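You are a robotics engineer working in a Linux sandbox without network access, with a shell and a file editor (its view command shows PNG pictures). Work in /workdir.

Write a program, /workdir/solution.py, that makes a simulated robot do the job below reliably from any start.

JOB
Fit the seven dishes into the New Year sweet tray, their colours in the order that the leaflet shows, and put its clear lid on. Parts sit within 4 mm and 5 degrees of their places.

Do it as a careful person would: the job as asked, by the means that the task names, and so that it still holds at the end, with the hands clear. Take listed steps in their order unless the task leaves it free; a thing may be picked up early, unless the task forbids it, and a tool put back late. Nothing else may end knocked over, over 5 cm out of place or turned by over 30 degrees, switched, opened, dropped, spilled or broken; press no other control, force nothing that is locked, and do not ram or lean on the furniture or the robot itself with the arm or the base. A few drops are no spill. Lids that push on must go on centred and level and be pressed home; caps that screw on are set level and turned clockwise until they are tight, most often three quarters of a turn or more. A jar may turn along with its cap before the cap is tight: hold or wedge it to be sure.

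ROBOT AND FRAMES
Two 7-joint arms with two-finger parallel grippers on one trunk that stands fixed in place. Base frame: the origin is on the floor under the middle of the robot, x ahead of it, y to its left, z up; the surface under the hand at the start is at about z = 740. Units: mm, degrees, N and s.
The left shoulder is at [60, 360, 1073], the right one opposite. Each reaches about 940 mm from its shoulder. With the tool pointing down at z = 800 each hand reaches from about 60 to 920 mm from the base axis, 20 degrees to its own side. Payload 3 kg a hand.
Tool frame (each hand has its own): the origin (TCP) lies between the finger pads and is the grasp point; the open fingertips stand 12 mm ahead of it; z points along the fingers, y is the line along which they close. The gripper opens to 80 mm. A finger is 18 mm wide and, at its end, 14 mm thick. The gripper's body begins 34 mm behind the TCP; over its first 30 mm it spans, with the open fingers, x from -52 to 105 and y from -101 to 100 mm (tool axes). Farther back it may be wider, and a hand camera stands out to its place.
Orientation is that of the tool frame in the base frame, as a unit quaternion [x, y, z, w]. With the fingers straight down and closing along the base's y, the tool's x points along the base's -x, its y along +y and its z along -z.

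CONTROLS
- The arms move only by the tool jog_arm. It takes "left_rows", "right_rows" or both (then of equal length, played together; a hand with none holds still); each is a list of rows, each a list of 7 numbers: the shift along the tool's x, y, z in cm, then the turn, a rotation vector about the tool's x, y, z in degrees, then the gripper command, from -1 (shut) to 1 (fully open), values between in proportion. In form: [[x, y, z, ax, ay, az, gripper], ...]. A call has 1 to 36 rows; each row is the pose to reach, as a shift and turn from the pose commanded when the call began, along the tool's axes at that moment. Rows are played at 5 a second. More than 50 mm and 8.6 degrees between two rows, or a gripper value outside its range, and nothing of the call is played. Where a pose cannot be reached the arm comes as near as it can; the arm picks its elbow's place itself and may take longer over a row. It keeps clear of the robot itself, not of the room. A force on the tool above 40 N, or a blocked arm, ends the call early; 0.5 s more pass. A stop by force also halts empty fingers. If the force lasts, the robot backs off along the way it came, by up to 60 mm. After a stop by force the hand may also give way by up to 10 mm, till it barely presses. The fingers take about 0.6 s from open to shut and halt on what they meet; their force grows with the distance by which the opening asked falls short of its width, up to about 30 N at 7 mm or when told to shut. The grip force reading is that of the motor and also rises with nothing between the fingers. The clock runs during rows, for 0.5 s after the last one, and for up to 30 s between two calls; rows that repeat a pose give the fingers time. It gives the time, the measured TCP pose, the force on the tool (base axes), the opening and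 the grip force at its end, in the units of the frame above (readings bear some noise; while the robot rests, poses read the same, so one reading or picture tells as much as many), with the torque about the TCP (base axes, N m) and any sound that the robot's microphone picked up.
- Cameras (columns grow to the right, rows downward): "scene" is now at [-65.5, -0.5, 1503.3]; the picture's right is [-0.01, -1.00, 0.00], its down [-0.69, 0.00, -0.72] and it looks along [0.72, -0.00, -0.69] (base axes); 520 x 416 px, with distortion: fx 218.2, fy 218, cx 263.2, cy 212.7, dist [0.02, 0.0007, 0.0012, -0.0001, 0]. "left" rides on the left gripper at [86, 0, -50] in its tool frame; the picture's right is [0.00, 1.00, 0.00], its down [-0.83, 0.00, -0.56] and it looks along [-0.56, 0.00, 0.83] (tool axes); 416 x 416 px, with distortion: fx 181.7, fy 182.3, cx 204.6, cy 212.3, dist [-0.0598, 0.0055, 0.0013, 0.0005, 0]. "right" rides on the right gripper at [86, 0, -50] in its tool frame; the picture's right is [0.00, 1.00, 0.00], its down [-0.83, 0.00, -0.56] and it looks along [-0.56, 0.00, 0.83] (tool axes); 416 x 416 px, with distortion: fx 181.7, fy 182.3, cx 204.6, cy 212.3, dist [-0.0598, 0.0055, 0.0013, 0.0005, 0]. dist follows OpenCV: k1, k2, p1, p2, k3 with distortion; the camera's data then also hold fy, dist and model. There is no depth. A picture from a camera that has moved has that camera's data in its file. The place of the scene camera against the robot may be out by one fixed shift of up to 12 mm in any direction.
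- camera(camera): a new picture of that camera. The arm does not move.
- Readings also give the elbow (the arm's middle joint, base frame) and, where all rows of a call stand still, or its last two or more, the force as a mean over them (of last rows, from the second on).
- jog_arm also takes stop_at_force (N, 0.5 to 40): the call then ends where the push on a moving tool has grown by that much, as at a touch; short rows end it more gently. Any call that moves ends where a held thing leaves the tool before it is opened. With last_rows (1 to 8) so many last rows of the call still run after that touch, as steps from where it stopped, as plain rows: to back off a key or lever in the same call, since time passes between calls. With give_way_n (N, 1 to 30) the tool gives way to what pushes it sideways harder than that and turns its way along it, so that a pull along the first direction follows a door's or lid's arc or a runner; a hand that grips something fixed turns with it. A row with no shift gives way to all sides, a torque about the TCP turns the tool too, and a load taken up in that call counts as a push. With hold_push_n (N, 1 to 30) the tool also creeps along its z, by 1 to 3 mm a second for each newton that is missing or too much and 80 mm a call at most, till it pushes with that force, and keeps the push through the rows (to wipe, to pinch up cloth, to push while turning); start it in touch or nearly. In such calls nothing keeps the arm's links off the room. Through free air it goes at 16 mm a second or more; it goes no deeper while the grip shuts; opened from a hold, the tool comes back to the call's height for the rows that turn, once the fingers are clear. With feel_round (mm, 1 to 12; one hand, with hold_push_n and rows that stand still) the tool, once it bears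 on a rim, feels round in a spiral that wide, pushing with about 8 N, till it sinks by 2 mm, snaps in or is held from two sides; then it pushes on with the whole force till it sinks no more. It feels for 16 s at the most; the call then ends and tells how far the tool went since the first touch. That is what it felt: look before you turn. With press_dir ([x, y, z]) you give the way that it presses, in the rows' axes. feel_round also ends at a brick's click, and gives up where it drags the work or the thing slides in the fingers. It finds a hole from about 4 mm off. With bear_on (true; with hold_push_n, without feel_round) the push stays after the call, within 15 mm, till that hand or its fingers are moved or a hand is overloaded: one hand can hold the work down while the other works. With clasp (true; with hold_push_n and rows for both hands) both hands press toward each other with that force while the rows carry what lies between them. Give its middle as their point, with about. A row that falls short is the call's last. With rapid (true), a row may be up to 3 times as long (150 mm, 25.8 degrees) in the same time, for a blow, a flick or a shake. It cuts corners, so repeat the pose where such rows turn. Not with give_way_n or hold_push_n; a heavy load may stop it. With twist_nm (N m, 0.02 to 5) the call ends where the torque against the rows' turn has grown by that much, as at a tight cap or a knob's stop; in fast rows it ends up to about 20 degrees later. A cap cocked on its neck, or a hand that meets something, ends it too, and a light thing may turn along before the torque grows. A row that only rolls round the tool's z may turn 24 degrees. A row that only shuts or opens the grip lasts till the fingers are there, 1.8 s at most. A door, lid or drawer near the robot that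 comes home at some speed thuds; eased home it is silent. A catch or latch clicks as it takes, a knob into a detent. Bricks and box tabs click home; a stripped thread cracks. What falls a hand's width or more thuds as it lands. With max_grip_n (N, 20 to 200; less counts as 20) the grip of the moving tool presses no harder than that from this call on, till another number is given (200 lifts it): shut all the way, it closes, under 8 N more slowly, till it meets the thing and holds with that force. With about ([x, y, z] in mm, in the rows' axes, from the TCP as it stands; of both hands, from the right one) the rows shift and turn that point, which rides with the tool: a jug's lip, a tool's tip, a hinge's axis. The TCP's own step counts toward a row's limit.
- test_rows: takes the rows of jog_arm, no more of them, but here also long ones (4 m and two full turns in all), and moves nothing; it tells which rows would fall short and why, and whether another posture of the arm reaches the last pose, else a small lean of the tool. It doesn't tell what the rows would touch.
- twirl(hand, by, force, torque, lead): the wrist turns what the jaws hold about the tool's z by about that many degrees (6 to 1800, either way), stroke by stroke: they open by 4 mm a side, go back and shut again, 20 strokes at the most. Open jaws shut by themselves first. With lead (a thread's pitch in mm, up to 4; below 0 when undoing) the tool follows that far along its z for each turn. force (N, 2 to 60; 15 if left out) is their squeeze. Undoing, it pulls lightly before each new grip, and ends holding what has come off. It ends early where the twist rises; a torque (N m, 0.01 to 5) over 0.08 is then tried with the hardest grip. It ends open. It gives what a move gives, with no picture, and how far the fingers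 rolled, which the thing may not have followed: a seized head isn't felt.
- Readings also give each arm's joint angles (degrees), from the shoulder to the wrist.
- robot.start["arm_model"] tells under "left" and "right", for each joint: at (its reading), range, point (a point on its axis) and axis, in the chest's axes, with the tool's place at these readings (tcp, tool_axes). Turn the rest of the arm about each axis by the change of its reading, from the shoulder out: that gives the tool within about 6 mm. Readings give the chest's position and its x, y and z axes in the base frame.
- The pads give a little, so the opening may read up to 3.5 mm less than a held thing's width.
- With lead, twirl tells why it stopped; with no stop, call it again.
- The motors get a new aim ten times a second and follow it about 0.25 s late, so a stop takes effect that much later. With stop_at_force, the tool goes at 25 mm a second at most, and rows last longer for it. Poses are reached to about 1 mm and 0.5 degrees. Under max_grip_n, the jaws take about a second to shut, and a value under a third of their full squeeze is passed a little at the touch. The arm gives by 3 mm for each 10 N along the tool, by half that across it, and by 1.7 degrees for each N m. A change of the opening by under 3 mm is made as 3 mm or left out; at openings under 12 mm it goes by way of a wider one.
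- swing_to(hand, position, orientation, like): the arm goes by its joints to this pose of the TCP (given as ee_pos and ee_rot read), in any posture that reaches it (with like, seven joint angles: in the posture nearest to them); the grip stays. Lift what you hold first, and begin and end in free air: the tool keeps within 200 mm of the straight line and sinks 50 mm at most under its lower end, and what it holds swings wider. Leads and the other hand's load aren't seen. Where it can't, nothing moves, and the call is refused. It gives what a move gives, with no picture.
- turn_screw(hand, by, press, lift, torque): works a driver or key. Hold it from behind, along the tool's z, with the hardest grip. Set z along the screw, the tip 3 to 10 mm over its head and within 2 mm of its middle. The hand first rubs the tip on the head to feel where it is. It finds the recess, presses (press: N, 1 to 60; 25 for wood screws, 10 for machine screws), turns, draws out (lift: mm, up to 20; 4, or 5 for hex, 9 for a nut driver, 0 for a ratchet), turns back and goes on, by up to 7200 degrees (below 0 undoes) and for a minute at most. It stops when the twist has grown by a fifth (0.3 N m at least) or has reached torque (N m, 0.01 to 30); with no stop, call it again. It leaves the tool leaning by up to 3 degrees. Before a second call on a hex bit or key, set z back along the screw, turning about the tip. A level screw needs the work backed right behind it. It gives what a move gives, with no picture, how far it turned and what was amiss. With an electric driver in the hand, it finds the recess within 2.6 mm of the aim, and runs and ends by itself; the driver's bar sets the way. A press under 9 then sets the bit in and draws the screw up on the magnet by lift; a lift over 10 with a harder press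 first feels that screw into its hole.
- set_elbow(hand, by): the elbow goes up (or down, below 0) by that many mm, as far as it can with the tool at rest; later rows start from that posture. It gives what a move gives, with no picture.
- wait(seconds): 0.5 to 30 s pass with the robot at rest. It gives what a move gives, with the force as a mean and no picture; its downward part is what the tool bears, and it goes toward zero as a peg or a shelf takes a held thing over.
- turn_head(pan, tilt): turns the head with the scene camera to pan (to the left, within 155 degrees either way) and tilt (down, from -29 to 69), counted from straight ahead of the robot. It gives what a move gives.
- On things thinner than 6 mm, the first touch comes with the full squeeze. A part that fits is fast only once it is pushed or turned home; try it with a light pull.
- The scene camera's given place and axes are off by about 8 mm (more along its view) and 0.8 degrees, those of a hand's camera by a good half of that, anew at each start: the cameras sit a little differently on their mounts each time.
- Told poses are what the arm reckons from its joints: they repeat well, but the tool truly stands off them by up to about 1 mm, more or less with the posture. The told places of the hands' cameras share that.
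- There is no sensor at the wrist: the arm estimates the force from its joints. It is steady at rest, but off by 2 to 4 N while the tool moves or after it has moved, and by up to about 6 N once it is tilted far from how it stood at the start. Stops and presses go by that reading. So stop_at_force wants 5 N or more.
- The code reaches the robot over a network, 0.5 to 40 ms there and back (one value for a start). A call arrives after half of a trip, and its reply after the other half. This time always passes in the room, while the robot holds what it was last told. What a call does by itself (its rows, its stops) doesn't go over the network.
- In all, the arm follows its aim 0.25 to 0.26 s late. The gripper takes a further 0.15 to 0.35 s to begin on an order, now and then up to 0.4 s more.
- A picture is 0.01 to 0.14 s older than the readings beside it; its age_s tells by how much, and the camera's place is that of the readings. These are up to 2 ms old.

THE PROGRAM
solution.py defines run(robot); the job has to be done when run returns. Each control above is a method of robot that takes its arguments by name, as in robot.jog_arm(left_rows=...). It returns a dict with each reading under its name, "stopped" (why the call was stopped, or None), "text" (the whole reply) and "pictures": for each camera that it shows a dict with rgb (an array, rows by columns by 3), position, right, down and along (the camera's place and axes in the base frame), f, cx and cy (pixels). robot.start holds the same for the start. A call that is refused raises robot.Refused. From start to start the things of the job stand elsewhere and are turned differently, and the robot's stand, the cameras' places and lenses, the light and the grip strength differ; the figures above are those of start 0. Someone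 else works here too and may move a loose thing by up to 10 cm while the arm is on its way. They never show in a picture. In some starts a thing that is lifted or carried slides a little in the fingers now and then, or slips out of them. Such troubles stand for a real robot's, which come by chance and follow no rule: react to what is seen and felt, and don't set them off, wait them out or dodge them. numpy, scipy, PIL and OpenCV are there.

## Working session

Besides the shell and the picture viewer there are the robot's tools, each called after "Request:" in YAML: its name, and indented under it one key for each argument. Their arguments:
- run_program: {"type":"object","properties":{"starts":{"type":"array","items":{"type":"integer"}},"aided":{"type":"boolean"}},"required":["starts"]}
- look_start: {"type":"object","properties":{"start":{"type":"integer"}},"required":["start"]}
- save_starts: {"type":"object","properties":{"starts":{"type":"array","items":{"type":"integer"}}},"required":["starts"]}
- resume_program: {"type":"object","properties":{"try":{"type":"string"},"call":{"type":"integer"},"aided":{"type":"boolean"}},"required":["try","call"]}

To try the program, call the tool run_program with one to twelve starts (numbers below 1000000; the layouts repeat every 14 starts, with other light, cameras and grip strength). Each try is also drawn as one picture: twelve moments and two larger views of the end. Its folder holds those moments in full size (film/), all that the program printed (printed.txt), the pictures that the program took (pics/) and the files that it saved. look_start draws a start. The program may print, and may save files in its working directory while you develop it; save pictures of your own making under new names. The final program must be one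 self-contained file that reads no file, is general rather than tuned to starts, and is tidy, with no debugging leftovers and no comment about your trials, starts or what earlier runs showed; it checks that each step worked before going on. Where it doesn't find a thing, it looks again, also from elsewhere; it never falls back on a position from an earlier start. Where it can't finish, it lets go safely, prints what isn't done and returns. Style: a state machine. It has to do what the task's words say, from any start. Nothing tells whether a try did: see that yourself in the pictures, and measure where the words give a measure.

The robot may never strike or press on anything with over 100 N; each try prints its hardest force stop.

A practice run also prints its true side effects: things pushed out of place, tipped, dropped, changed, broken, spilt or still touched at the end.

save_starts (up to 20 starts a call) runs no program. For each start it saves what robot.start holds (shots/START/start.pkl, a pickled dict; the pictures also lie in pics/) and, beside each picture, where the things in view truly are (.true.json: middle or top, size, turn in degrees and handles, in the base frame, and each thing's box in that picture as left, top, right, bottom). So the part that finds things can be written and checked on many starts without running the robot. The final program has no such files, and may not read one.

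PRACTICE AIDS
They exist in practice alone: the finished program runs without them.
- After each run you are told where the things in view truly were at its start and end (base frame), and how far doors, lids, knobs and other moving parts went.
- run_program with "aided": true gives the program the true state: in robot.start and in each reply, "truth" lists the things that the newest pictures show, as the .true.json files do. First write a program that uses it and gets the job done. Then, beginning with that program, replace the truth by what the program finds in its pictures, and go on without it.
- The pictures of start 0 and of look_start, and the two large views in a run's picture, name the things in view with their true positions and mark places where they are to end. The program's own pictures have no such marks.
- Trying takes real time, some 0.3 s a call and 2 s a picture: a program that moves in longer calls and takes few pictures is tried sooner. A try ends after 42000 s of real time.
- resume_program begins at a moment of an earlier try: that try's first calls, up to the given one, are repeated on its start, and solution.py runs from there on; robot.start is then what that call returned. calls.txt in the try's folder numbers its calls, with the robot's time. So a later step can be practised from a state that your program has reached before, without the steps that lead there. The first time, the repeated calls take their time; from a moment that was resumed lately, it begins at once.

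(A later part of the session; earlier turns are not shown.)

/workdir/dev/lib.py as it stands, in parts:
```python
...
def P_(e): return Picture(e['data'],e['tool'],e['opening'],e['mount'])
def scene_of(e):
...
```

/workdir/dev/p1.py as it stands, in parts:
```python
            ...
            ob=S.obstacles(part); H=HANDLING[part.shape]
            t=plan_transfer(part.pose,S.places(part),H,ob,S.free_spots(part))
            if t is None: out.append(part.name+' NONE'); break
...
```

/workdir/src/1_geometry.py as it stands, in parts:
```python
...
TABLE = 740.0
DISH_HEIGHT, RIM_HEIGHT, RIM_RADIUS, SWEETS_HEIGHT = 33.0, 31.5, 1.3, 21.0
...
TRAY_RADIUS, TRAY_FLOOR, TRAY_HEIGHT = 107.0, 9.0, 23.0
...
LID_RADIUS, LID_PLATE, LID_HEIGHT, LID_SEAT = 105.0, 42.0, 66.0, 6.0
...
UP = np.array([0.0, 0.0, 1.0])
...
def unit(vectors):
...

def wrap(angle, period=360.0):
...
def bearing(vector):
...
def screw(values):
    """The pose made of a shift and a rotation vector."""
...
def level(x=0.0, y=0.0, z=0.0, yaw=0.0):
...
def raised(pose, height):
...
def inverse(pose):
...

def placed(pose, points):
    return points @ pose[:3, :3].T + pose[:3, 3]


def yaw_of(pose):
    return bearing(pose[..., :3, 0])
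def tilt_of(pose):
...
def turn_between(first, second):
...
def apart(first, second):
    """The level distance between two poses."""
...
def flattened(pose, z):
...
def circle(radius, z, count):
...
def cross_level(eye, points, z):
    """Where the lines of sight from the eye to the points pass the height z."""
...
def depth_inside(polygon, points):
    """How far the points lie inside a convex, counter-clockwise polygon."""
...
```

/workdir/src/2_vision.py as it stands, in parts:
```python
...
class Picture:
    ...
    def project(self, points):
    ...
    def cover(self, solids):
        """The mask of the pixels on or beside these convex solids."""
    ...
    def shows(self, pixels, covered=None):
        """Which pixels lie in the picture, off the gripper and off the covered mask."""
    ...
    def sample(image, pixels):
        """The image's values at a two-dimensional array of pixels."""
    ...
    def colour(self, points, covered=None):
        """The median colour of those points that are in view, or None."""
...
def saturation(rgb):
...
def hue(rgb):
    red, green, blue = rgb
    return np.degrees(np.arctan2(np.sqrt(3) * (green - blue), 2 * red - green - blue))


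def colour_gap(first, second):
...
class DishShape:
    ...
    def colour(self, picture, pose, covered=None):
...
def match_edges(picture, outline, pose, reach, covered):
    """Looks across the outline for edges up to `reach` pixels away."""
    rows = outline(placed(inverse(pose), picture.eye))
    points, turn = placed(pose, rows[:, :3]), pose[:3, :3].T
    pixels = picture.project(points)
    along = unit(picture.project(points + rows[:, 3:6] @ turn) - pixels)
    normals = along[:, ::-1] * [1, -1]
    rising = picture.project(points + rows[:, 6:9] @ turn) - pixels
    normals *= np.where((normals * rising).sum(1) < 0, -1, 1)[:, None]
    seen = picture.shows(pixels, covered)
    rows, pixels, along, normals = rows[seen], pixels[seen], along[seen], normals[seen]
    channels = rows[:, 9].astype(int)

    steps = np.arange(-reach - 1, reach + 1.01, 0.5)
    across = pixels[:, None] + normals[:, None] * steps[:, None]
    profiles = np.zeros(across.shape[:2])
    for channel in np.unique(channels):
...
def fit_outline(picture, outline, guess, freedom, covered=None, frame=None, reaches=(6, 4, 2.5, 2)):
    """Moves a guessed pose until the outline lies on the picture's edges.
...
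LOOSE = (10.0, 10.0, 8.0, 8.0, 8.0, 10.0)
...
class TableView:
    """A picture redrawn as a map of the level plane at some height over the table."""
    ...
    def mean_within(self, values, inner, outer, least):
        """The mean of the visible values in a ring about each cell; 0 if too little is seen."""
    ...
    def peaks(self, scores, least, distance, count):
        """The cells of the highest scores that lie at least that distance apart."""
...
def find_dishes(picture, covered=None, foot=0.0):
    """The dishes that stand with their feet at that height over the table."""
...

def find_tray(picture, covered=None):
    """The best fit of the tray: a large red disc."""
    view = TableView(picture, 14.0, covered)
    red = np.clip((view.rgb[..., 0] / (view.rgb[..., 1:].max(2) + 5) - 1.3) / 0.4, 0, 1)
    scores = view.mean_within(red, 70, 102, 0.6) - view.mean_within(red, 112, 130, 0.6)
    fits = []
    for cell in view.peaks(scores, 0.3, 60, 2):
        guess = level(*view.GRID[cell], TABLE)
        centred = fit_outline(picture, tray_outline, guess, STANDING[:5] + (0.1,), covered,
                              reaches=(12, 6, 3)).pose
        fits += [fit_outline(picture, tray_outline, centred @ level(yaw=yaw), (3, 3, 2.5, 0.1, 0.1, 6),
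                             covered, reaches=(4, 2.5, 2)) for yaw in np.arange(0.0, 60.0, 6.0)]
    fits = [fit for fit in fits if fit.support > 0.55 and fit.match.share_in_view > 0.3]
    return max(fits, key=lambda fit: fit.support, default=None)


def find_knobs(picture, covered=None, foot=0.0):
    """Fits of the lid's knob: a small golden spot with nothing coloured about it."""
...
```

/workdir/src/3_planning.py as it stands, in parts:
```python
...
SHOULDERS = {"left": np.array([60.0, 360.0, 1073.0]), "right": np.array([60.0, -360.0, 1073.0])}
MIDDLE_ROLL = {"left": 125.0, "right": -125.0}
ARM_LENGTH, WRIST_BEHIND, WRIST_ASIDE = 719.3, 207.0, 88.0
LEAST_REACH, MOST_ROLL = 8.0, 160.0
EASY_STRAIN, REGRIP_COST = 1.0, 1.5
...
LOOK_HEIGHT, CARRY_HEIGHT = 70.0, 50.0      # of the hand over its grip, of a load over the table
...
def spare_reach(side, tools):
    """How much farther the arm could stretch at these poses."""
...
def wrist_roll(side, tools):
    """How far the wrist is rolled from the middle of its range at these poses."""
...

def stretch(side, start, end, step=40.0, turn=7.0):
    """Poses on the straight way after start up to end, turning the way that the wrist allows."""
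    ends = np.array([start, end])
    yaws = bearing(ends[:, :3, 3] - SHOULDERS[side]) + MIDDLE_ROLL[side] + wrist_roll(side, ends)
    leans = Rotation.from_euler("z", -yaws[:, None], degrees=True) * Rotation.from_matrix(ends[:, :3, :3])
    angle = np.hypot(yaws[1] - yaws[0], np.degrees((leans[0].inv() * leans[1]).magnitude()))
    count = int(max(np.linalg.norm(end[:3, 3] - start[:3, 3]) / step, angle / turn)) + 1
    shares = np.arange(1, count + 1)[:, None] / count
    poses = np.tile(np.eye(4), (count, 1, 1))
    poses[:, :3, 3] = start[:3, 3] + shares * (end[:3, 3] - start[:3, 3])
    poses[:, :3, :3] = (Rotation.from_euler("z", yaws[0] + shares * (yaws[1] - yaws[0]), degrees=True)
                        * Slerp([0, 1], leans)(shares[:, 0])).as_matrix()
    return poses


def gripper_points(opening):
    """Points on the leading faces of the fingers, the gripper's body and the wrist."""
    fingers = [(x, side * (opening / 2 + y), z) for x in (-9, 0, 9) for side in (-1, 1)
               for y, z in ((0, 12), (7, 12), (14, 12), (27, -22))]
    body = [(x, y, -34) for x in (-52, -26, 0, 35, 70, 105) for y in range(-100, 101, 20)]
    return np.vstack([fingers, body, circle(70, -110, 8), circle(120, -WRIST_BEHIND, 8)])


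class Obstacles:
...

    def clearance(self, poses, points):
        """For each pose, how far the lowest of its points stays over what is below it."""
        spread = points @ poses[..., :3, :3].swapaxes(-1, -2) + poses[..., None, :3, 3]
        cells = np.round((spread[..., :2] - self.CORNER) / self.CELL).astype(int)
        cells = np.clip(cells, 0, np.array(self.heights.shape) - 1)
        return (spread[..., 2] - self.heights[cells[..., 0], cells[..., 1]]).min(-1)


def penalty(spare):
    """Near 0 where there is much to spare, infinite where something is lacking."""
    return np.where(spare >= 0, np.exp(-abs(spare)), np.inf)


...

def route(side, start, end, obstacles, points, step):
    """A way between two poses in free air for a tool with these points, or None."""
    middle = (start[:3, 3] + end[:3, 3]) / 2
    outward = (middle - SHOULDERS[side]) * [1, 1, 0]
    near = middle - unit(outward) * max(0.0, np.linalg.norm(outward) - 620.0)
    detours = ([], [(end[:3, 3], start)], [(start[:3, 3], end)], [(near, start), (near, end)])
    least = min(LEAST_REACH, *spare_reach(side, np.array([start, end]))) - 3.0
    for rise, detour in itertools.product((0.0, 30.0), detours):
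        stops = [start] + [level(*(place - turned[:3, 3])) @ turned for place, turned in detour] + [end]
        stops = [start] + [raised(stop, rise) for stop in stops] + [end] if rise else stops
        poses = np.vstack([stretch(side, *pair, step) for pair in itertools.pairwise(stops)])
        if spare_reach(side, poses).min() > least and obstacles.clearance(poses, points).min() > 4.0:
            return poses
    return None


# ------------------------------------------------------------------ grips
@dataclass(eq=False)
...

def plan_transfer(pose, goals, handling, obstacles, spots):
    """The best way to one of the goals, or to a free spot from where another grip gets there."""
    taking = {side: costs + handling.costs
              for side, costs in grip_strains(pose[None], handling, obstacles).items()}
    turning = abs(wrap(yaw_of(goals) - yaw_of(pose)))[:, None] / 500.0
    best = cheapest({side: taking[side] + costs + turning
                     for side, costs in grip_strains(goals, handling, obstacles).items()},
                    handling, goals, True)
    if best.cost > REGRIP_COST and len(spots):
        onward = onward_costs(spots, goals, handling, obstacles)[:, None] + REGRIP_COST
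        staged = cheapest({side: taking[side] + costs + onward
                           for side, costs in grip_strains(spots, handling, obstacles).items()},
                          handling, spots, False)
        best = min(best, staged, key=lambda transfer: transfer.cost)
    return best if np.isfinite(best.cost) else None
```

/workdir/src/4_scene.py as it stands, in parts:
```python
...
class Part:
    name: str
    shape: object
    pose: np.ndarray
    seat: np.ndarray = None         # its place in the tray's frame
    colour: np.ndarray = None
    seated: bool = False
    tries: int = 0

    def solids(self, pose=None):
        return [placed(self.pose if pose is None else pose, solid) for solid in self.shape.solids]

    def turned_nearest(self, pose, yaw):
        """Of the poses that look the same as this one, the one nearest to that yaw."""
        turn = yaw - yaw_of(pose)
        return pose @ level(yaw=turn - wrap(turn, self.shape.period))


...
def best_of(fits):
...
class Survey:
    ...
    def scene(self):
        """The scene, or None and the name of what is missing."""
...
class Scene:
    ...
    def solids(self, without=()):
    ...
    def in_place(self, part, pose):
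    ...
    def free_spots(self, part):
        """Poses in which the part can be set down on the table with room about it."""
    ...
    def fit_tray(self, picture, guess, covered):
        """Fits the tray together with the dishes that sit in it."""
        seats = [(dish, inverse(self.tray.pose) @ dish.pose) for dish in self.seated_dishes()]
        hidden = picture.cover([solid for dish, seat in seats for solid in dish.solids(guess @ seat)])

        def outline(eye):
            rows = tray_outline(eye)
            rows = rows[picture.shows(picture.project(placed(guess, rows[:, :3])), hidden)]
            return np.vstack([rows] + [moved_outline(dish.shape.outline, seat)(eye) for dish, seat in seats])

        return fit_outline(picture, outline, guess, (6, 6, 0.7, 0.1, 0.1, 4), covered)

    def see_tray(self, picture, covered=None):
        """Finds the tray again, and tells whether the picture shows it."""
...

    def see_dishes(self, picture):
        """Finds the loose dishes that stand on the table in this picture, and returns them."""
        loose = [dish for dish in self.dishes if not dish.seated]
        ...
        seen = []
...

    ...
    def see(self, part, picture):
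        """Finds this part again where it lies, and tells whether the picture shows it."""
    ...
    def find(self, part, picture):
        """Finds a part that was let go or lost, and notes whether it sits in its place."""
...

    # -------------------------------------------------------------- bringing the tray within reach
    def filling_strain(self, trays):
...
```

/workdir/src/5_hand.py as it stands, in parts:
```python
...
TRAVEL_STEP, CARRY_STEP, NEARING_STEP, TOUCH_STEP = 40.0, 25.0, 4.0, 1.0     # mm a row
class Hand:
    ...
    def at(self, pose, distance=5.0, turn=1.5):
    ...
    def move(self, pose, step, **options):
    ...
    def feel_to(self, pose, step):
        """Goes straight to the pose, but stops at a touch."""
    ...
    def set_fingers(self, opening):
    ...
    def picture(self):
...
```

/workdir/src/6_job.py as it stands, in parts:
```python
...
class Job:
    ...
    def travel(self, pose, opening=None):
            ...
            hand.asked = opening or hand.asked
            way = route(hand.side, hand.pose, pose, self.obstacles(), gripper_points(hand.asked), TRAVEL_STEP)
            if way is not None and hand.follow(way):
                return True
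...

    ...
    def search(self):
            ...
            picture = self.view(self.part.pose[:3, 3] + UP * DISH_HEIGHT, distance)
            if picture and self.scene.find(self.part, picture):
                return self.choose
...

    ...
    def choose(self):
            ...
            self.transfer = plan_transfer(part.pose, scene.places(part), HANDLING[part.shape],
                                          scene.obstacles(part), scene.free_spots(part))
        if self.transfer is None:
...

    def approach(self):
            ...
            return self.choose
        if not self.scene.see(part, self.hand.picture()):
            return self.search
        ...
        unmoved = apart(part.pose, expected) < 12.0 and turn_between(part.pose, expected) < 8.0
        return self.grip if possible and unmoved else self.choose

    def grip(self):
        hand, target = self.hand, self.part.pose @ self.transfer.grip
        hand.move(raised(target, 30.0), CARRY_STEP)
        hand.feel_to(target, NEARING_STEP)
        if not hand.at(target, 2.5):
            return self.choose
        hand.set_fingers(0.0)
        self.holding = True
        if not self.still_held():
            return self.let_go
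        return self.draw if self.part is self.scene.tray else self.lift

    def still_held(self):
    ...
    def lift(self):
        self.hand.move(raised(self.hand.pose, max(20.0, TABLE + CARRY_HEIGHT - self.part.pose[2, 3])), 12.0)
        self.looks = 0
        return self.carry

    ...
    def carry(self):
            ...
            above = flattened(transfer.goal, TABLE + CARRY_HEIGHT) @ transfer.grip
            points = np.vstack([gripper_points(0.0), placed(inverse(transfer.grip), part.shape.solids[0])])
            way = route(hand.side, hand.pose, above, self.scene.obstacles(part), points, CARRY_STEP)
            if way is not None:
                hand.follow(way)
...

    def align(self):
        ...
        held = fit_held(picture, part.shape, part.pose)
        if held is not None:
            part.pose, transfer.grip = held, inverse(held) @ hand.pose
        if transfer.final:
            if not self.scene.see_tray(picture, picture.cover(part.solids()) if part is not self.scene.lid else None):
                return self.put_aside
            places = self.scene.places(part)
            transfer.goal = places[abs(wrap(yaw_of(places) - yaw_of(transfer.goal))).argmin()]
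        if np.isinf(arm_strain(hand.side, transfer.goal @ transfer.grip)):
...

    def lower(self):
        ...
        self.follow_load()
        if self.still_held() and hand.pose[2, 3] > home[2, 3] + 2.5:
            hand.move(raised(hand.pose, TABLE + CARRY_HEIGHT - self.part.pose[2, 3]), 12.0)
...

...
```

View /workdir/m.png

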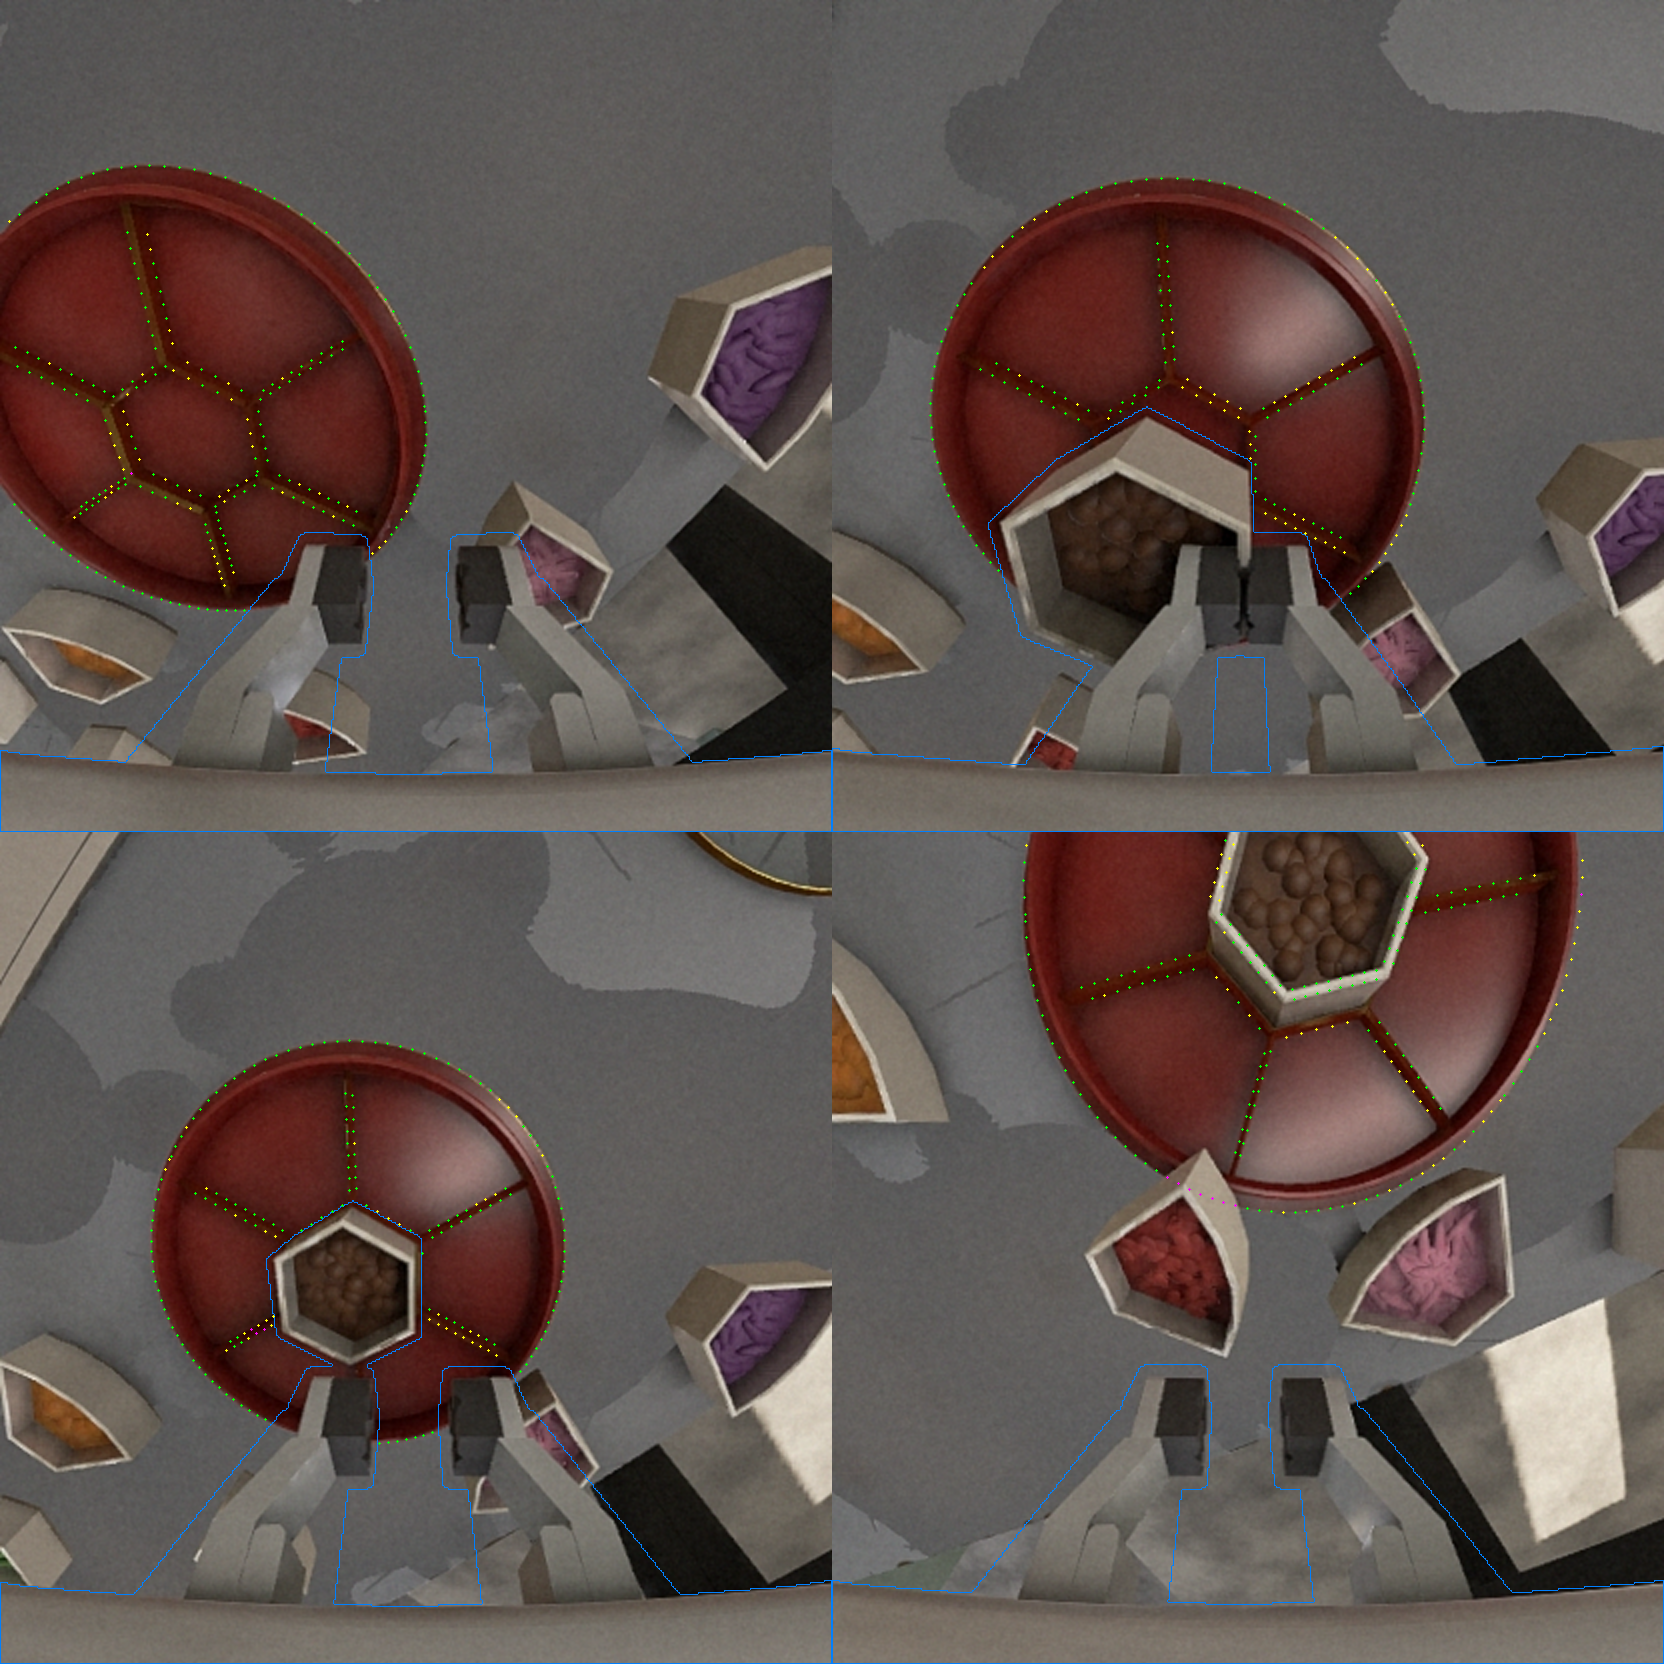

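```bash
cd /workdir; python - <<'E'
s=open('src/3_planning.py').read()
a=s.index('def stretch(side'); b=s.index('def gripper_points')
s=s[:a]+'''def blend(side, start, end, shares):
    """Poses at these shares of the straight way, turning the way that the wrist allows."""
    ends, shares = np.array([start, end]), np.asarray(shares, float)[:, None]
    yaws = bearing(ends[:, :3, 3] - SHOULDERS[side]) + MIDDLE_ROLL[side] + wrist_roll(side, ends)
    leans = Rotation.from_euler("z", -yaws[:, None], degrees=True) * Rotation.from_matrix(ends[:, :3, :3])
    poses = np.tile(np.eye(4), (len(shares), 1, 1))
    poses[:, :3, 3] = start[:3, 3] + shares * (end[:3, 3] - start[:3, 3])
    poses[:, :3, :3] = (Rotation.from_euler("z", yaws[0] + shares * (yaws[1] - yaws[0]), degrees=True)
                        * Slerp([0, 1], leans)(shares[:, 0])).as_matrix()
    return poses


def stretch(side, start, end, step):
    """Poses after start up to end, no more than a step and a small turn apart."""
    angle = 8 * turn_between(start, blend(side, start, end, [1 / 8])[0])
    count = int(max(np.linalg.norm(end[:3, 3] - start[:3, 3]) / step, angle / ROW_TURN)) + 1
    return blend(side, start, end, np.arange(1, count + 1) / count)


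'''+s[b:]
a=s.index('    def clearance(self'); b=s.index('def penalty')
s=s[:a]+'''    def under(self, points):
        cells = np.round((points[..., :2] - self.CORNER) / self.CELL).astype(int)
        cells = np.clip(cells, 0, np.array(self.heights.shape) - 1)
        return self.heights[cells[..., 0], cells[..., 1]]

    def clearance(self, poses, points):
        """For each pose, how far the lowest of its points stays over what is below it."""
        spread = placed(poses, points)
        return (spread[..., 2] - self.under(spread)).min(-1)


'''+s[b:]
a=s.index('def route(side'); b=s.index('# ------------------------------------------------------------------ grips')
s=s[:a]+'''def ways(side, start, end, obstacles, points, step):
    """Yields ways through free air for a tool with these points, the straighter ones first.

    Each way has one bend, and does its turning before, at or after that bend.
    """
    first, last = start[:3, 3], end[:3, 3]
    offsets = sorted(itertools.product(range(-150, 151, 50), repeat=2), key=lambda each: np.hypot(*each))
    bends = [(first + last) / 2 + [x, y, 0.0] for x, y in offsets]
    before, halfway, after = blend(side, start, end, (0.0, 0.5, 1.0))
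    turnings = ([halfway], [before], [after], [before, after])
    reach = min(LEAST_REACH, *spare_reach(side, np.array([start, end]))) - 3.0
    roll = max(MOST_ROLL, *abs(wrist_roll(side, np.array([start, end])))) + 3.0
    for rise, bend, turning in itertools.product((0.0, 30.0), bends[:1] + [first, last] + bends[1:], turnings):
        stops = [level(*(bend - turned[:3, 3])) @ turned for turned in turning]
        stops = [raised(stop, rise) for stop in [start] + stops + [end]] if rise else stops
        poses = np.vstack([stretch(side, *pair, step) for pair in itertools.pairwise([start] + stops + [end])])
        if (spare_reach(side, poses).min() > reach and abs(wrist_roll(side, poses)).max() < roll
                and obstacles.clearance(poses, points).min() > 4.0):
            yield poses


'''+s[b:]
s=s.replace("LEAST_REACH, MOST_ROLL = 8.0, 160.0","LEAST_REACH, MOST_ROLL, ROW_TURN = 8.0, 160.0, 7.0")
s=s.replace("def plan_transfer(pose, goals, handling, obstacles, spots):\n    \"\"\"The best way to one of the goals, or to a free spot from where another grip gets there.\"\"\"\n    taking = {side: costs + handling.costs\n",
"def plan_transfer(pose, goals, handling, obstacles, spots, failed):\n    \"\"\"The best way to one of the goals, or to a free spot from where another grip gets there.\"\"\"\n    doubts = sum(np.linalg.norm(handling.grips[:, :3, 3] - grip[:3, 3], axis=1) < 15.0 for grip in failed)\n    taking = {side: costs + handling.costs + 0.7 * doubts\n")
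open('src/3_planning.py','w').write(s)

s=open('src/1_geometry.py').read()
s=s.replace('''def placed(pose, points):
    return points @ pose[:3, :3].T + pose[:3, 3]
''','''def placed(pose, points):
    """Points given in the frame of a pose (or of each of several), in the frame of that pose."""
    shift = pose[:3, 3] if pose.ndim == 2 else pose[..., None, :3, 3]
    return points @ pose[..., :3, :3].swapaxes(-1, -2) + shift
''').replace("in the frame of that pose.","in the outer frame.")
open('src/1_geometry.py','w').write(s)

s=open('src/2_vision.py').read()
s=s.replace('''    red, green, blue = rgb
    return np.degrees(np.arctan2''','''    red, green, blue = np.moveaxis(rgb, -1, 0)
    return np.degrees(np.arctan2''')
s=s.replace('''def find_tray(picture''','''def fit_loose(picture, shape, guess):
    """Fits a dish that may stand at any height and aslant."""
    for reaches in ((8, 5, 3), (4, 2.5, 2)):
        fit = fit_outline(picture, shape.outline, guess, LOOSE, None, guess @ level(z=RIM_HEIGHT), reaches)
        guess = fit.pose
    return fit


def aslant_guesses(picture, shape, colour):
    """Poses in which a dish of that colour may lie aslant or on top of other things."""
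    white = np.log(picture.balanced.min(2) + 15.0)
    lines = cv2.morphologyEx(cv2.GaussianBlur(white, (0, 0), 0.8), cv2.MORPH_TOPHAT,
                             cv2.getStructuringElement(cv2.MORPH_ELLIPSE, (9, 9)))
    lines = cv2.GaussianBlur(np.clip(lines / 0.25, 0, 1) * (saturation(picture.balanced) < 0.3), (0, 0), 2.0)
    view = TableView(picture, 45.0)
    alike = view.coloured * (abs(wrap(hue(view.rgb) - hue(colour))) < 14.0)
    ringed = view.mean_within(picture.sample(lines, view.pixels), 18, 46, 0.6)
    cells = list(view.peaks((view.mean_within(alike, 0, 8, 0.6) > 0.6) * ringed, 0.02, 5, 90))
    if not cells:
        return []
    leans = [screw(np.r_[0, 0, 0, tilt * axis]) for tilt, count in ((0, 1), (17, 6), (34, 10), (51, 12))
             for axis in circle(1.0, 0.0, count)]
    turns = np.array([lean @ level(z=-RIM_HEIGHT, yaw=yaw)
                      for lean in leans for yaw in np.arange(0.0, shape.period, 10.0)])
    rims = placed(turns, shape.rim[::3])
    seeds = np.array([np.r_[view.GRID[cell], view.z] for cell in cells])
    middles = np.vstack([cross_level(picture.eye, seeds, TABLE + height) for height in (36.0, 54.0, 72.0)])
    scores = np.array([picture.sample(lines, picture.project(rims + middle)).mean(1) for middle in middles])
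    return [level(*middles[scores[:, turn].argmax()]) @ turns[turn] for turn in np.argsort(-scores.max(0))[:14]]


def find_tray(picture''')
s=s.replace('''        pixels = picture.project(points)
        distance = np.linalg.norm(points - picture.eye, axis=-1)
        self.valid = (picture.shows(pixels, covered) & (distance < 520)
                      & (picture.eye[2] - self.z > 0.38 * distance))
        self.rgb = picture.sample(picture.balanced, pixels)''','''        self.pixels = picture.project(points)
        distance = np.linalg.norm(points - picture.eye, axis=-1)
        self.valid = (picture.shows(self.pixels, covered) & (distance < 520)
                      & (picture.eye[2] - self.z > 0.38 * distance))
        self.rgb = picture.sample(picture.balanced, self.pixels)''')
open('src/2_vision.py','w').write(s)

s=open('src/4_scene.py').read()
s=s.replace("    tries: int = 0\n","    tries: int = 0\n    failed_grips: tuple = ()\n")
s=s.replace("(6, 6, 0.7, 0.1, 0.1, 4)","(6, 6, 1.5, 0.1, 0.1, 4)")
a=s.index('    def see_dishes(self'); b=s.index('    # -------------------------------------------------------------- bringing')
s=s[:a]+'''    def whose(self, shape, pose, colour):
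        """The dish that is meant by such a sighting, or None."""
        def gap(dish):
            return colour_gap(dish.colour, colour) + min(apart(dish.pose, pose), 50.0) / 5.0

        if colour is None or saturation(colour) < 0.08:
            return None
        dish = min((dish for dish in self.dishes if dish.shape is shape), key=gap)
        return dish if gap(dish) < 30.0 else None

    def see_dish(self, dish, picture):
        """Finds a dish wherever it lies, and notes the other loose ones that stand in view."""
        def best_fit(guesses):
            fits = [fit_loose(picture, dish.shape, guess) for guess in guesses]
            return best_of(fit for fit in fits if fit.match.share_in_view > 0.5 and fit.support > 0.6
                           and dish.solids(fit.pose)[0][:, 2].min() > TABLE - 8.0
                           and dish is self.whose(dish.shape, fit.pose, dish.shape.colour(picture, fit.pose)))

        guesses = [dish.pose]
        for sighting in find_dishes(picture)[::-1]:
            owner = self.whose(sighting.shape, sighting.pose, sighting.colour)
            if owner is dish:
                guesses.append(sighting.pose)
            elif owner and not owner.seated and sighting.quality > 0.6:
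                owner.pose = flattened(owner.turned_nearest(sighting.pose, yaw_of(owner.pose)), TABLE)
        fit = best_fit(guesses)
        if fit is None or fit.support < 0.85:
            fit = best_of([fit, best_fit(aslant_guesses(picture, dish.shape, dish.colour))])
        if fit is None:
            return False
        dish.pose = dish.turned_nearest(fit.pose, yaw_of(dish.pose))
        if tilt_of(dish.pose) < 5.0 and dish.pose[2, 3] < TABLE + 5.0:
            dish.pose = flattened(dish.pose @ level(z=RIM_HEIGHT), TABLE)
        return True

    def see_lid(self, picture):
        """Finds the lid by its knob."""
        fit = fit_outline(picture, knob_outline, self.lid.pose, (4, 4, 0.5, 0.1, 0.1, 0.1))
        if fit.support < 0.75:
            fit = best_of(fit for fit in find_knobs(picture) if fit.support > 0.75
                          and apart(fit.pose, self.tray.pose) > 2 * LID_RADIUS - 20)
        if fit is None:
            return False
        self.lid.pose = level(*fit.pose[:3, 3], yaw_of(self.lid.pose))
        return True

    def locate(self, part, picture):
        """Finds a part again and notes whether it sits in its place; False if it isn't in view."""
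        if part is self.tray:
            return self.see_tray(picture)
        part.seated = False
        if not (self.see_lid(picture) if part is self.lid else self.see_dish(part, picture)):
            return False
        if apart(part.pose, self.tray.pose) < TRAY_RADIUS + 50.0:
            seen = self.see_tray(picture, None if part is self.lid else picture.cover(part.solids()))
            part.seated = seen and self.in_place(part, part.pose)
        return True

    def exposure(self, part, poses):
        """The risk of carrying a part through these poses: it should fall on bare table if it slips."""
        around = part.shape.solids[0] * [1.0, 1.0, 0.0]
        around = placed(poses, np.vstack([around + 10.0 * unit(around), around / 2]))
        return (len(poses) + 5.0 * (self.floor.under(around) > TABLE).any(1).sum()
                + 20.0 * (depth_inside(self.known_table, poses[:, :3, 3]) < 30.0).sum())

    def carrying_way(self, side, part, grip, start, end, step):
        """The least risky way for a hand that holds the part, or None."""
        obstacles = self.obstacles(part)
        load = part.shape.solids[0]
        points = np.vstack([gripper_points(0.0), placed(inverse(grip), np.vstack([load, load * [0.5, 0.5, 1.0]]))])
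        around = np.vstack([load + 10.0 * unit(load * [1.0, 1.0, 0.0]), load / 2])

        def risk(way):
            poses = way @ inverse(grip)
            over_things = (obstacles.under(placed(poses, around)) > TABLE).any(1)
            near_edge = depth_inside(self.known_table, poses[:, :3, 3]) < 25.0
            return (1.0 + 5.0 * over_things + 10.0 * near_edge).sum()

        return min(itertools.islice(ways(side, start, end, obstacles, points, step), 150), key=risk, default=None)

'''+s[b:]
a=s.index('    def exposure(self'); b=s.index('    def carrying_way')
s=s[:a]+s[b:]
s=s.replace('"""The least risky way for a hand that holds the part, or None."""','"""A way for a hand that holds the part, over bare table where it can in case of a slip."""')
open('src/4_scene.py','w').write(s)

s=open('src/6_job.py').read()
s=s.replace("""            way = route(hand.side, hand.pose, pose, self.obstacles(), gripper_points(hand.asked), TRAVEL_STEP)
""","""            way = next(ways(hand.side, hand.pose, pose, self.obstacles(), gripper_points(hand.asked),
                            TRAVEL_STEP), None)
""")
s=s.replace("self.scene.find(","self.scene.locate(").replace("self.scene.see(part","self.scene.locate(part")
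s=s.replace("scene.obstacles(part), scene.free_spots(part))","scene.obstacles(part), scene.free_spots(part), part.failed_grips)")
s=s.replace("return self.grip if possible and unmoved else self.choose","return self.grip if possible and unmoved and not part.seated else self.choose")
s=s.replace("""        hand, target = self.hand, self.part.pose @ self.transfer.grip
        hand.move(raised(target, 30.0), CARRY_STEP)
        hand.feel_to(target, NEARING_STEP)
        if not hand.at(target, 2.5):
            return self.choose
        hand.set_fingers(0.0)
        self.holding = True
        if not self.still_held():
            return self.let_go
        return self.draw if self.part is self.scene.tray else self.lift
""","""        \"\"\"Sinks the open fingers over the wall or the knob, and shuts them.\"\"\"
        hand, part, grip = self.hand, self.part, self.transfer.grip
        hand.move(part.pose @ raised(grip, 30.0), CARRY_STEP)
        hand.feel_to(part.pose @ grip, NEARING_STEP)
        if hand.at(part.pose @ grip, 3.0):
            hand.set_fingers(0.0)
            self.holding = self.still_held()
        if not self.holding:
            part.failed_grips += (grip,)
            return self.let_go
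        return self.draw if part is self.scene.tray else self.lift
""")
s=s.replace("""        self.hand.move(raised(self.hand.pose, max(20.0, TABLE + CARRY_HEIGHT - self.part.pose[2, 3])), 12.0)
""","""        lowest = self.part.solids()[0][:, 2].min()
        self.hand.move(raised(self.hand.pose, max(20.0, TABLE + CARRY_HEIGHT - lowest)), 12.0)
""")
s=s.replace("""            points = np.vstack([gripper_points(0.0), placed(inverse(transfer.grip), part.shape.solids[0])])
            way = route(hand.side, hand.pose, above, self.scene.obstacles(part), points, CARRY_STEP)
""","""            way = self.scene.carrying_way(hand.side, part, transfer.grip, hand.pose, above, CARRY_STEP)
""")
s=s.replace("""        if held is not None:
            part.pose, transfer.grip = held, inverse(held) @ hand.pose
""","""        if held is not None:
            part.pose, transfer.grip = held, inverse(held) @ hand.pose
        else:
            hand.set_fingers(0.0)
            if not self.still_held():
                return self.let_go
""")
s=s.replace("hand.pose[2, 3] > home[2, 3] + 2.5","hand.pose[2, 3] > home[2, 3] + 3.5")
open('src/6_job.py','w').write(s)
E
cd dev; cat > t5.py <<'E'
from lib import *
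L=load('011_start0'); ims=[]
for e in L:
    if e['n'] in (43,58,60,69,72,74,77):
        p=P_(e); S=scene_of(e); t0=time.time(); ok=S.locate(S.part,p); P=S.part.pose
        print(e['n'],ok,S.part.seated,P[:3,3],yaw_of(P),tilt_of(P),placed(P,UP*16.5),'%.1fs'%(time.time()-t0))
        t0=time.time(); G=aslant_guesses(p,S.part.shape,S.part.colour); t1=time.time()-t0; F=[fit_loose(p,S.part.shape,g) for g in G]
        print('   %.1fs'%t1,[(round(f.support,2).item(),round(tilt_of(f.pose))) for f in F])
E
python t5.py; sed -i 's/S.free_spots(part))/S.free_spots(part),())/; s/r=route(t.side,a,b,ob.*/r=S.carrying_way(t.side,part,t.grip,a,b,25)/; s/(.. if r is not None else . NOROUTE.)/(" n%d"%len(r) if r is not None else " NOROUTE")/' p1.py; python p1.py
```

```text
43 True False [ 619.68 -289.79  740.  ] 34.124050255319204 0.0 [ 619.68 -289.79  756.5 ] 0.7s
   0.2s [(0.92, 37), (0.93, 38), (0.92, 37), (0.93, 37), (0.93, 37), (0.92, 38), (0.91, 37), (1.0, 2), (0.93, 37), (0.93, 37), (0.93, 38), (1.0, 2), (0.85, 35), (1.0, 2)]
58 True True [752.98 -42.9  750.09] 46.98436171090251 0.34273700831155157 [753.08 -42.9  766.59] 0.8s
   0.2s [(0.66, 48), (0.66, 48), (0.62, 48), (0.65, 48), (0.65, 49), (1.0, 0), (0.65, 48), (1.0, 0), (1.0, 0), (1.0, 0), (1.0, 0), (1.0, 0), (1.0, 0), (0.64, 48)]
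60 True False [666.18 145.93 740.  ] -104.44813740238752 0.0 [666.18 145.93 756.5 ] 0.7s
   0.6s [(1.0, 0), (0.89, 15), (0.83, 35), (1.0, 0), (1.0, 0), (1.0, 0), (0.8, 30), (0.88, 21), (1.0, 0), (0.78, 49), (0.76, 51), (0.88, 23), (0.79, 26), (0.73, 49)]
69 True False [667.22  54.93 752.06] -112.42088582865058 22.25174145671072 [663.27  59.76 767.33] 1.7s
   0.6s [(0.96, 22), (0.96, 22), (0.28, 49), (0.55, 30), (0.61, 34), (0.63, 18), (0.97, 22), (0.96, 22), (0.29, 54), (0.44, 26), (0.2, 45), (0.3, 52), (0.29, 40), (0.47, 59)]
72 True False [667.33  54.89 749.88] -112.62262375135653 21.52920177753253 [663.44  59.53 765.23] 1.2s
   0.6s [(0.4, 42), (0.68, 45), (0.32, 53), (0.51, 69), (0.73, 37), (0.67, 56), (0.51, 55), (0.48, 54), (0.5, 49), (0.54, 58), (0.28, 52), (1.0, 22), (1.0, 22), (0.33, 64)]
74 True False [666.73  55.12 749.9 ] -112.88665644089741 21.727518072875693 [662.95  59.91 765.23] 0.7s
   0.6s [(0.53, 50), (0.97, 22), (0.97, 22), (0.97, 22), (0.49, 32), (0.97, 22), (0.54, 60), (0.34, 34), (0.97, 22), (0.68, 51), (0.51, 35), (0.6, 10), (0.51, 35), (0.58, 10)]
77 True False [666.57  55.39 748.  ] -111.87261382305279 17.530391356283307 [663.5   59.3  763.74] 0.8s
   0.6s [(1.0, 19), (1.0, 14), (1.0, 18), (1.0, 13), (1.0, 23), (0.96, 15), (1.0, 21), (0.99, 14), (1.0, 19), (1.0, 15), (0.96, 14), (1.0, 20), (1.0, 19), (1.0, 21)]
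0 4s f1.5 TRAY:r* t10 m99/99 c2.4 [-30. -10.] 20 f0.5 | tama:r t15 m99/81 c0.2 n14 | seed:r t15 m63/99 c0.3 n12 | ging:l* t25 m43/77 c2.7 n32 | ging:r t20 m47/44 c0.5 n11 | pota:l t10 m11/21 c1.9 n32 | kumq:l t15 m49/37 c0.8 n35 | melo:l t15 m99/76 c0.3 n16 | coco:r t25 m99/56 c0.9 n23 | the lid:r t15 m85/69 c0.2 n14
1 4s f1.3 TRAY:r* t10 m99/99 c2.3 [-40.   0.] -20 f0.4 | tama:r t15 m99/99 c0.3 n15 | seed:l t20 m99/52 c0.3 n12 | ging:l* t25 m24/59 c3.1 n30 | ging:r t15 m78/83 c0.5 n12 | pota:r t15 m99/41 c0.9 n26 | kumq:l* t15 m58/99 c2.1 n8 | kumq:l t15 m78/81 c0.6 n30 | melo:l t15 m99/99 c0.3 n12 | coco:r t15 m99/99 c1.3 n24 | the lid:r t15 m70/72 c0.2 n13
2 5s finf TRAY:r* t10 m99/99 c2.2 [-40.  10.] 15 f0.4 | tama:r t15 m99/82 c0.3 n13 | seed:r t20 m54/96 c0.4 n11 | ging:l* t15 m63/75 c2.7 n30 | ging:r t25 m33/50 c0.7 n10 | pota:r t30 m99/9 c1.9 n41 | kumq:l t10 m12/13 c2.1 n35 | melo:l t15 m99/37 c0.8 n17 | coco:l t25 m84/61 c1.4 n16 | the lid:r t20 m86/67 c0.2 n13
3 4s finf TRAY:r* t10 m99/99 c2.1 [-40. -10.] 20 f0.4 | tama:r t15 m99/91 c0.2 n14 | seed:r t20 m55/99 c0.4 n13 | ging:l* t20 m64/99 c2.6 n32 | ging:r t20 m29/48 c0.6 n10 | pota:r t30 m99/16 c2.0 n47 | kumq:l t15 m41/38 c0.7 n37 | melo:l t15 m99/51 c0.5 n18 | coco:r t15 m94/70 c0.5 n20 | the lid:r t20 m46/76 c0.3 n14
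4 4s f1.8 TRAY:r* t10 m88/99 c2.6 [-40. -10.] -20 f0.5 | tama:r t15 m99/87 c0.2 n13 | seed:r t15 m67/99 c0.3 n10 | ging:l* t20 m85/53 c2.4 n25 | ging:r t20 m99/41 c0.7 n45 | pota:r t20 m99/39 c1.0 n24 | kumq:l t10 m13/14 c2.0 n34 | melo:l t15 m99/88 c0.2 n14 | coco:l t10 m99/44 c1.0 n28 | the lid:r t15 m85/68 c0.2 n16
5 6s f1.5 TRAY:r* t10 m99/99 c2.5 [-40. -10.] -20 f0.5 | tama:r t15 m99/55 c0.3 n13 | seed:r t20 m50/99 c0.4 n12 | ging:l* t15 m62/99 c2.5 n32 | ging:r t20 m46/55 c0.3 n11 | pota:r t20 m99/53 c0.8 n26 | kumq:l* t30 m11/99 c3.8 n10 | kumq:l t20 m64/38 c0.7 n38 | melo:l t15 m99/59 c0.4 n14 | coco:r* t15 m99/99 c2.0 n16 | coco:r t15 m99/99 c0.3 n10 | the lid:r t15 m81/72 c0.2 n12
6 4s f1.5 TRAY:r* t10 m93/99 c2.4 [-40. -10.] -20 f0.4 | tama:r t15 m99/93 c0.3 n16 | seed:r t15 m58/99 c0.3 n14 | ging:l* t20 m57/61 c2.7 n30 | ging:r t20 m53/90 c0.5 n12 | pota:r t20 m99/46 c0.8 n28 | kumq:l* t15 m63/99 c2.1 n6 | kumq:l t15 m64/63 c0.6 n32 | melo:l t15 m99/99 c0.3 n12 | coco:r t10 m40/99 c1.6 n26 | the lid:r t15 m82/74 c0.2 n12
7 3s finf TRAY:r* t10 m99/99 c2.8 [-40.   0.] -20 f0.5 | tama:r t15 m99/93 c0.3 n12 | seed:r t15 m99/99 c0.3 n13 | ging:l* t30 m20/73 c3.2 n34 | ging:r t20 m99/47 c0.3 n12 | pota:r t20 m99/44 c0.9 n27 | kumq:l t15 m22/35 c1.0 n40 | melo:l t15 m99/64 c0.5 n16 | coco:r t15 m99/99 c1.1 n29 | the lid:r t15 m97/66 c0.2 n12
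8 4s f1.7 TRAY:r* t10 m96/99 c2.5 [-40. -10.] 20 f0.5 | tama:r t15 m99/85 c0.2 n15 | seed:r t20 m51/99 c0.4 n12 | ging:l* t20 m48/99 c2.7 n47 | ging:r t20 m48/47 c0.4 n14 | pota:l* t15 m92/99 c2.4 n14 | pota:l t20 m57/40 c0.8 n37 | kumq:l t15 m46/27 c0.9 n40 | melo:l t15 m99/42 c0.4 n14 | coco:r t15 m71/82 c0.5 n20 | the lid:r t15 m87/62 c0.2 n12
9 5s finf TRAY:r* t10 m96/99 c2.3 [-40.   0.] 20 f0.4 | tama:r t15 m99/84 c0.2 n14 | seed:r t15 m86/77 c0.4 n15 | ging:l* t15 m63/99 c2.7 n32 | ging:r t25 m33/51 c0.7 n10 | pota:r t30 m99/16 c1.6 n43 | kumq:l t15 m41/24 c1.0 n40 | melo:l t10 m99/36 c0.5 n16 | coco:r t15 m86/53 c0.5 n19 | the lid:r t15 m75/63 c0.2 n14
10 6s f1.5 TRAY:r* t10 m99/99 c2.5 [-40.  10.] -20 f0.5 | tama:r t15 m99/69 c0.2 n15 | seed:r t15 m51/99 c0.3 n13 | ging:l* t15 m56/99 c2.5 n13 | ging:r t15 m53/47 c0.6 n24 | pota:r t15 m99/48 c0.9 n26 | kumq:l* t25 m39/99 c2.4 n8 | kumq:l t15 m63/49 c0.6 n36 | melo:l t15 m99/78 c0.3 n14 | coco:r t25 m47/99 c1.6 n24 | the lid:r t15 m86/82 c0.2 n12
11 4s finf TRAY:r* t10 m99/99 c2.2 [-40.  10.] 20 f0.4 | tama:r t15 m99/92 c0.2 n13 | seed:r t20 m56/99 c0.4 n11 | ging:l* t20 m85/36 c2.5 n23 | ging:r t20 m99/52 c0.6 n38 | pota:l t10 m35/26 c1.0 n21 | kumq:l t20 m26/29 c1.1 n40 | melo:l t15 m99/46 c0.4 n17 | coco:l t15 m99/45 c0.6 n18 | the lid:r t15 m90/69 c0.2 n14
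12 4s finf TRAY:r* t10 m96/99 c2.4 [-40.  10.] 20 f0.4 | tama:r t15 m99/78 c0.2 n15 | seed:r t15 m69/84 c0.3 n13 | ging:l* t20 m73/37 c2.6 n22 | ging:r t20 m99/37 c0.7 n38 | pota:l t15 m27/23 c1.1 n20 | kumq:l* t15 m70/99 c2.0 n4 | kumq:l t15 m68/78 c0.5 n20 | melo:l t15 m99/46 c0.4 n14 | coco:r t15 m68/61 c0.5 n22 | the lid:r t15 m93/67 c0.3 n12
13 4s finf TRAY:r* t10 m99/99 c2.1 [-40.   0.] 20 f0.4 | tama:r t15 m99/85 c0.2 n13 | seed:r t15 m60/87 c0.4 n13 | ging:l* t20 m60/54 c2.5 n24 | ging:r t20 m99/43 c0.7 n50 | pota:l t15 m40/31 c0.8 n20 | kumq:l t15 m42/32 c0.8 n34 | melo:l t15 m99/46 c0.5 n21 | coco:r t15 m57/64 c0.5 n18 | the lid:r t20 m58/71 c0.2 n13
```

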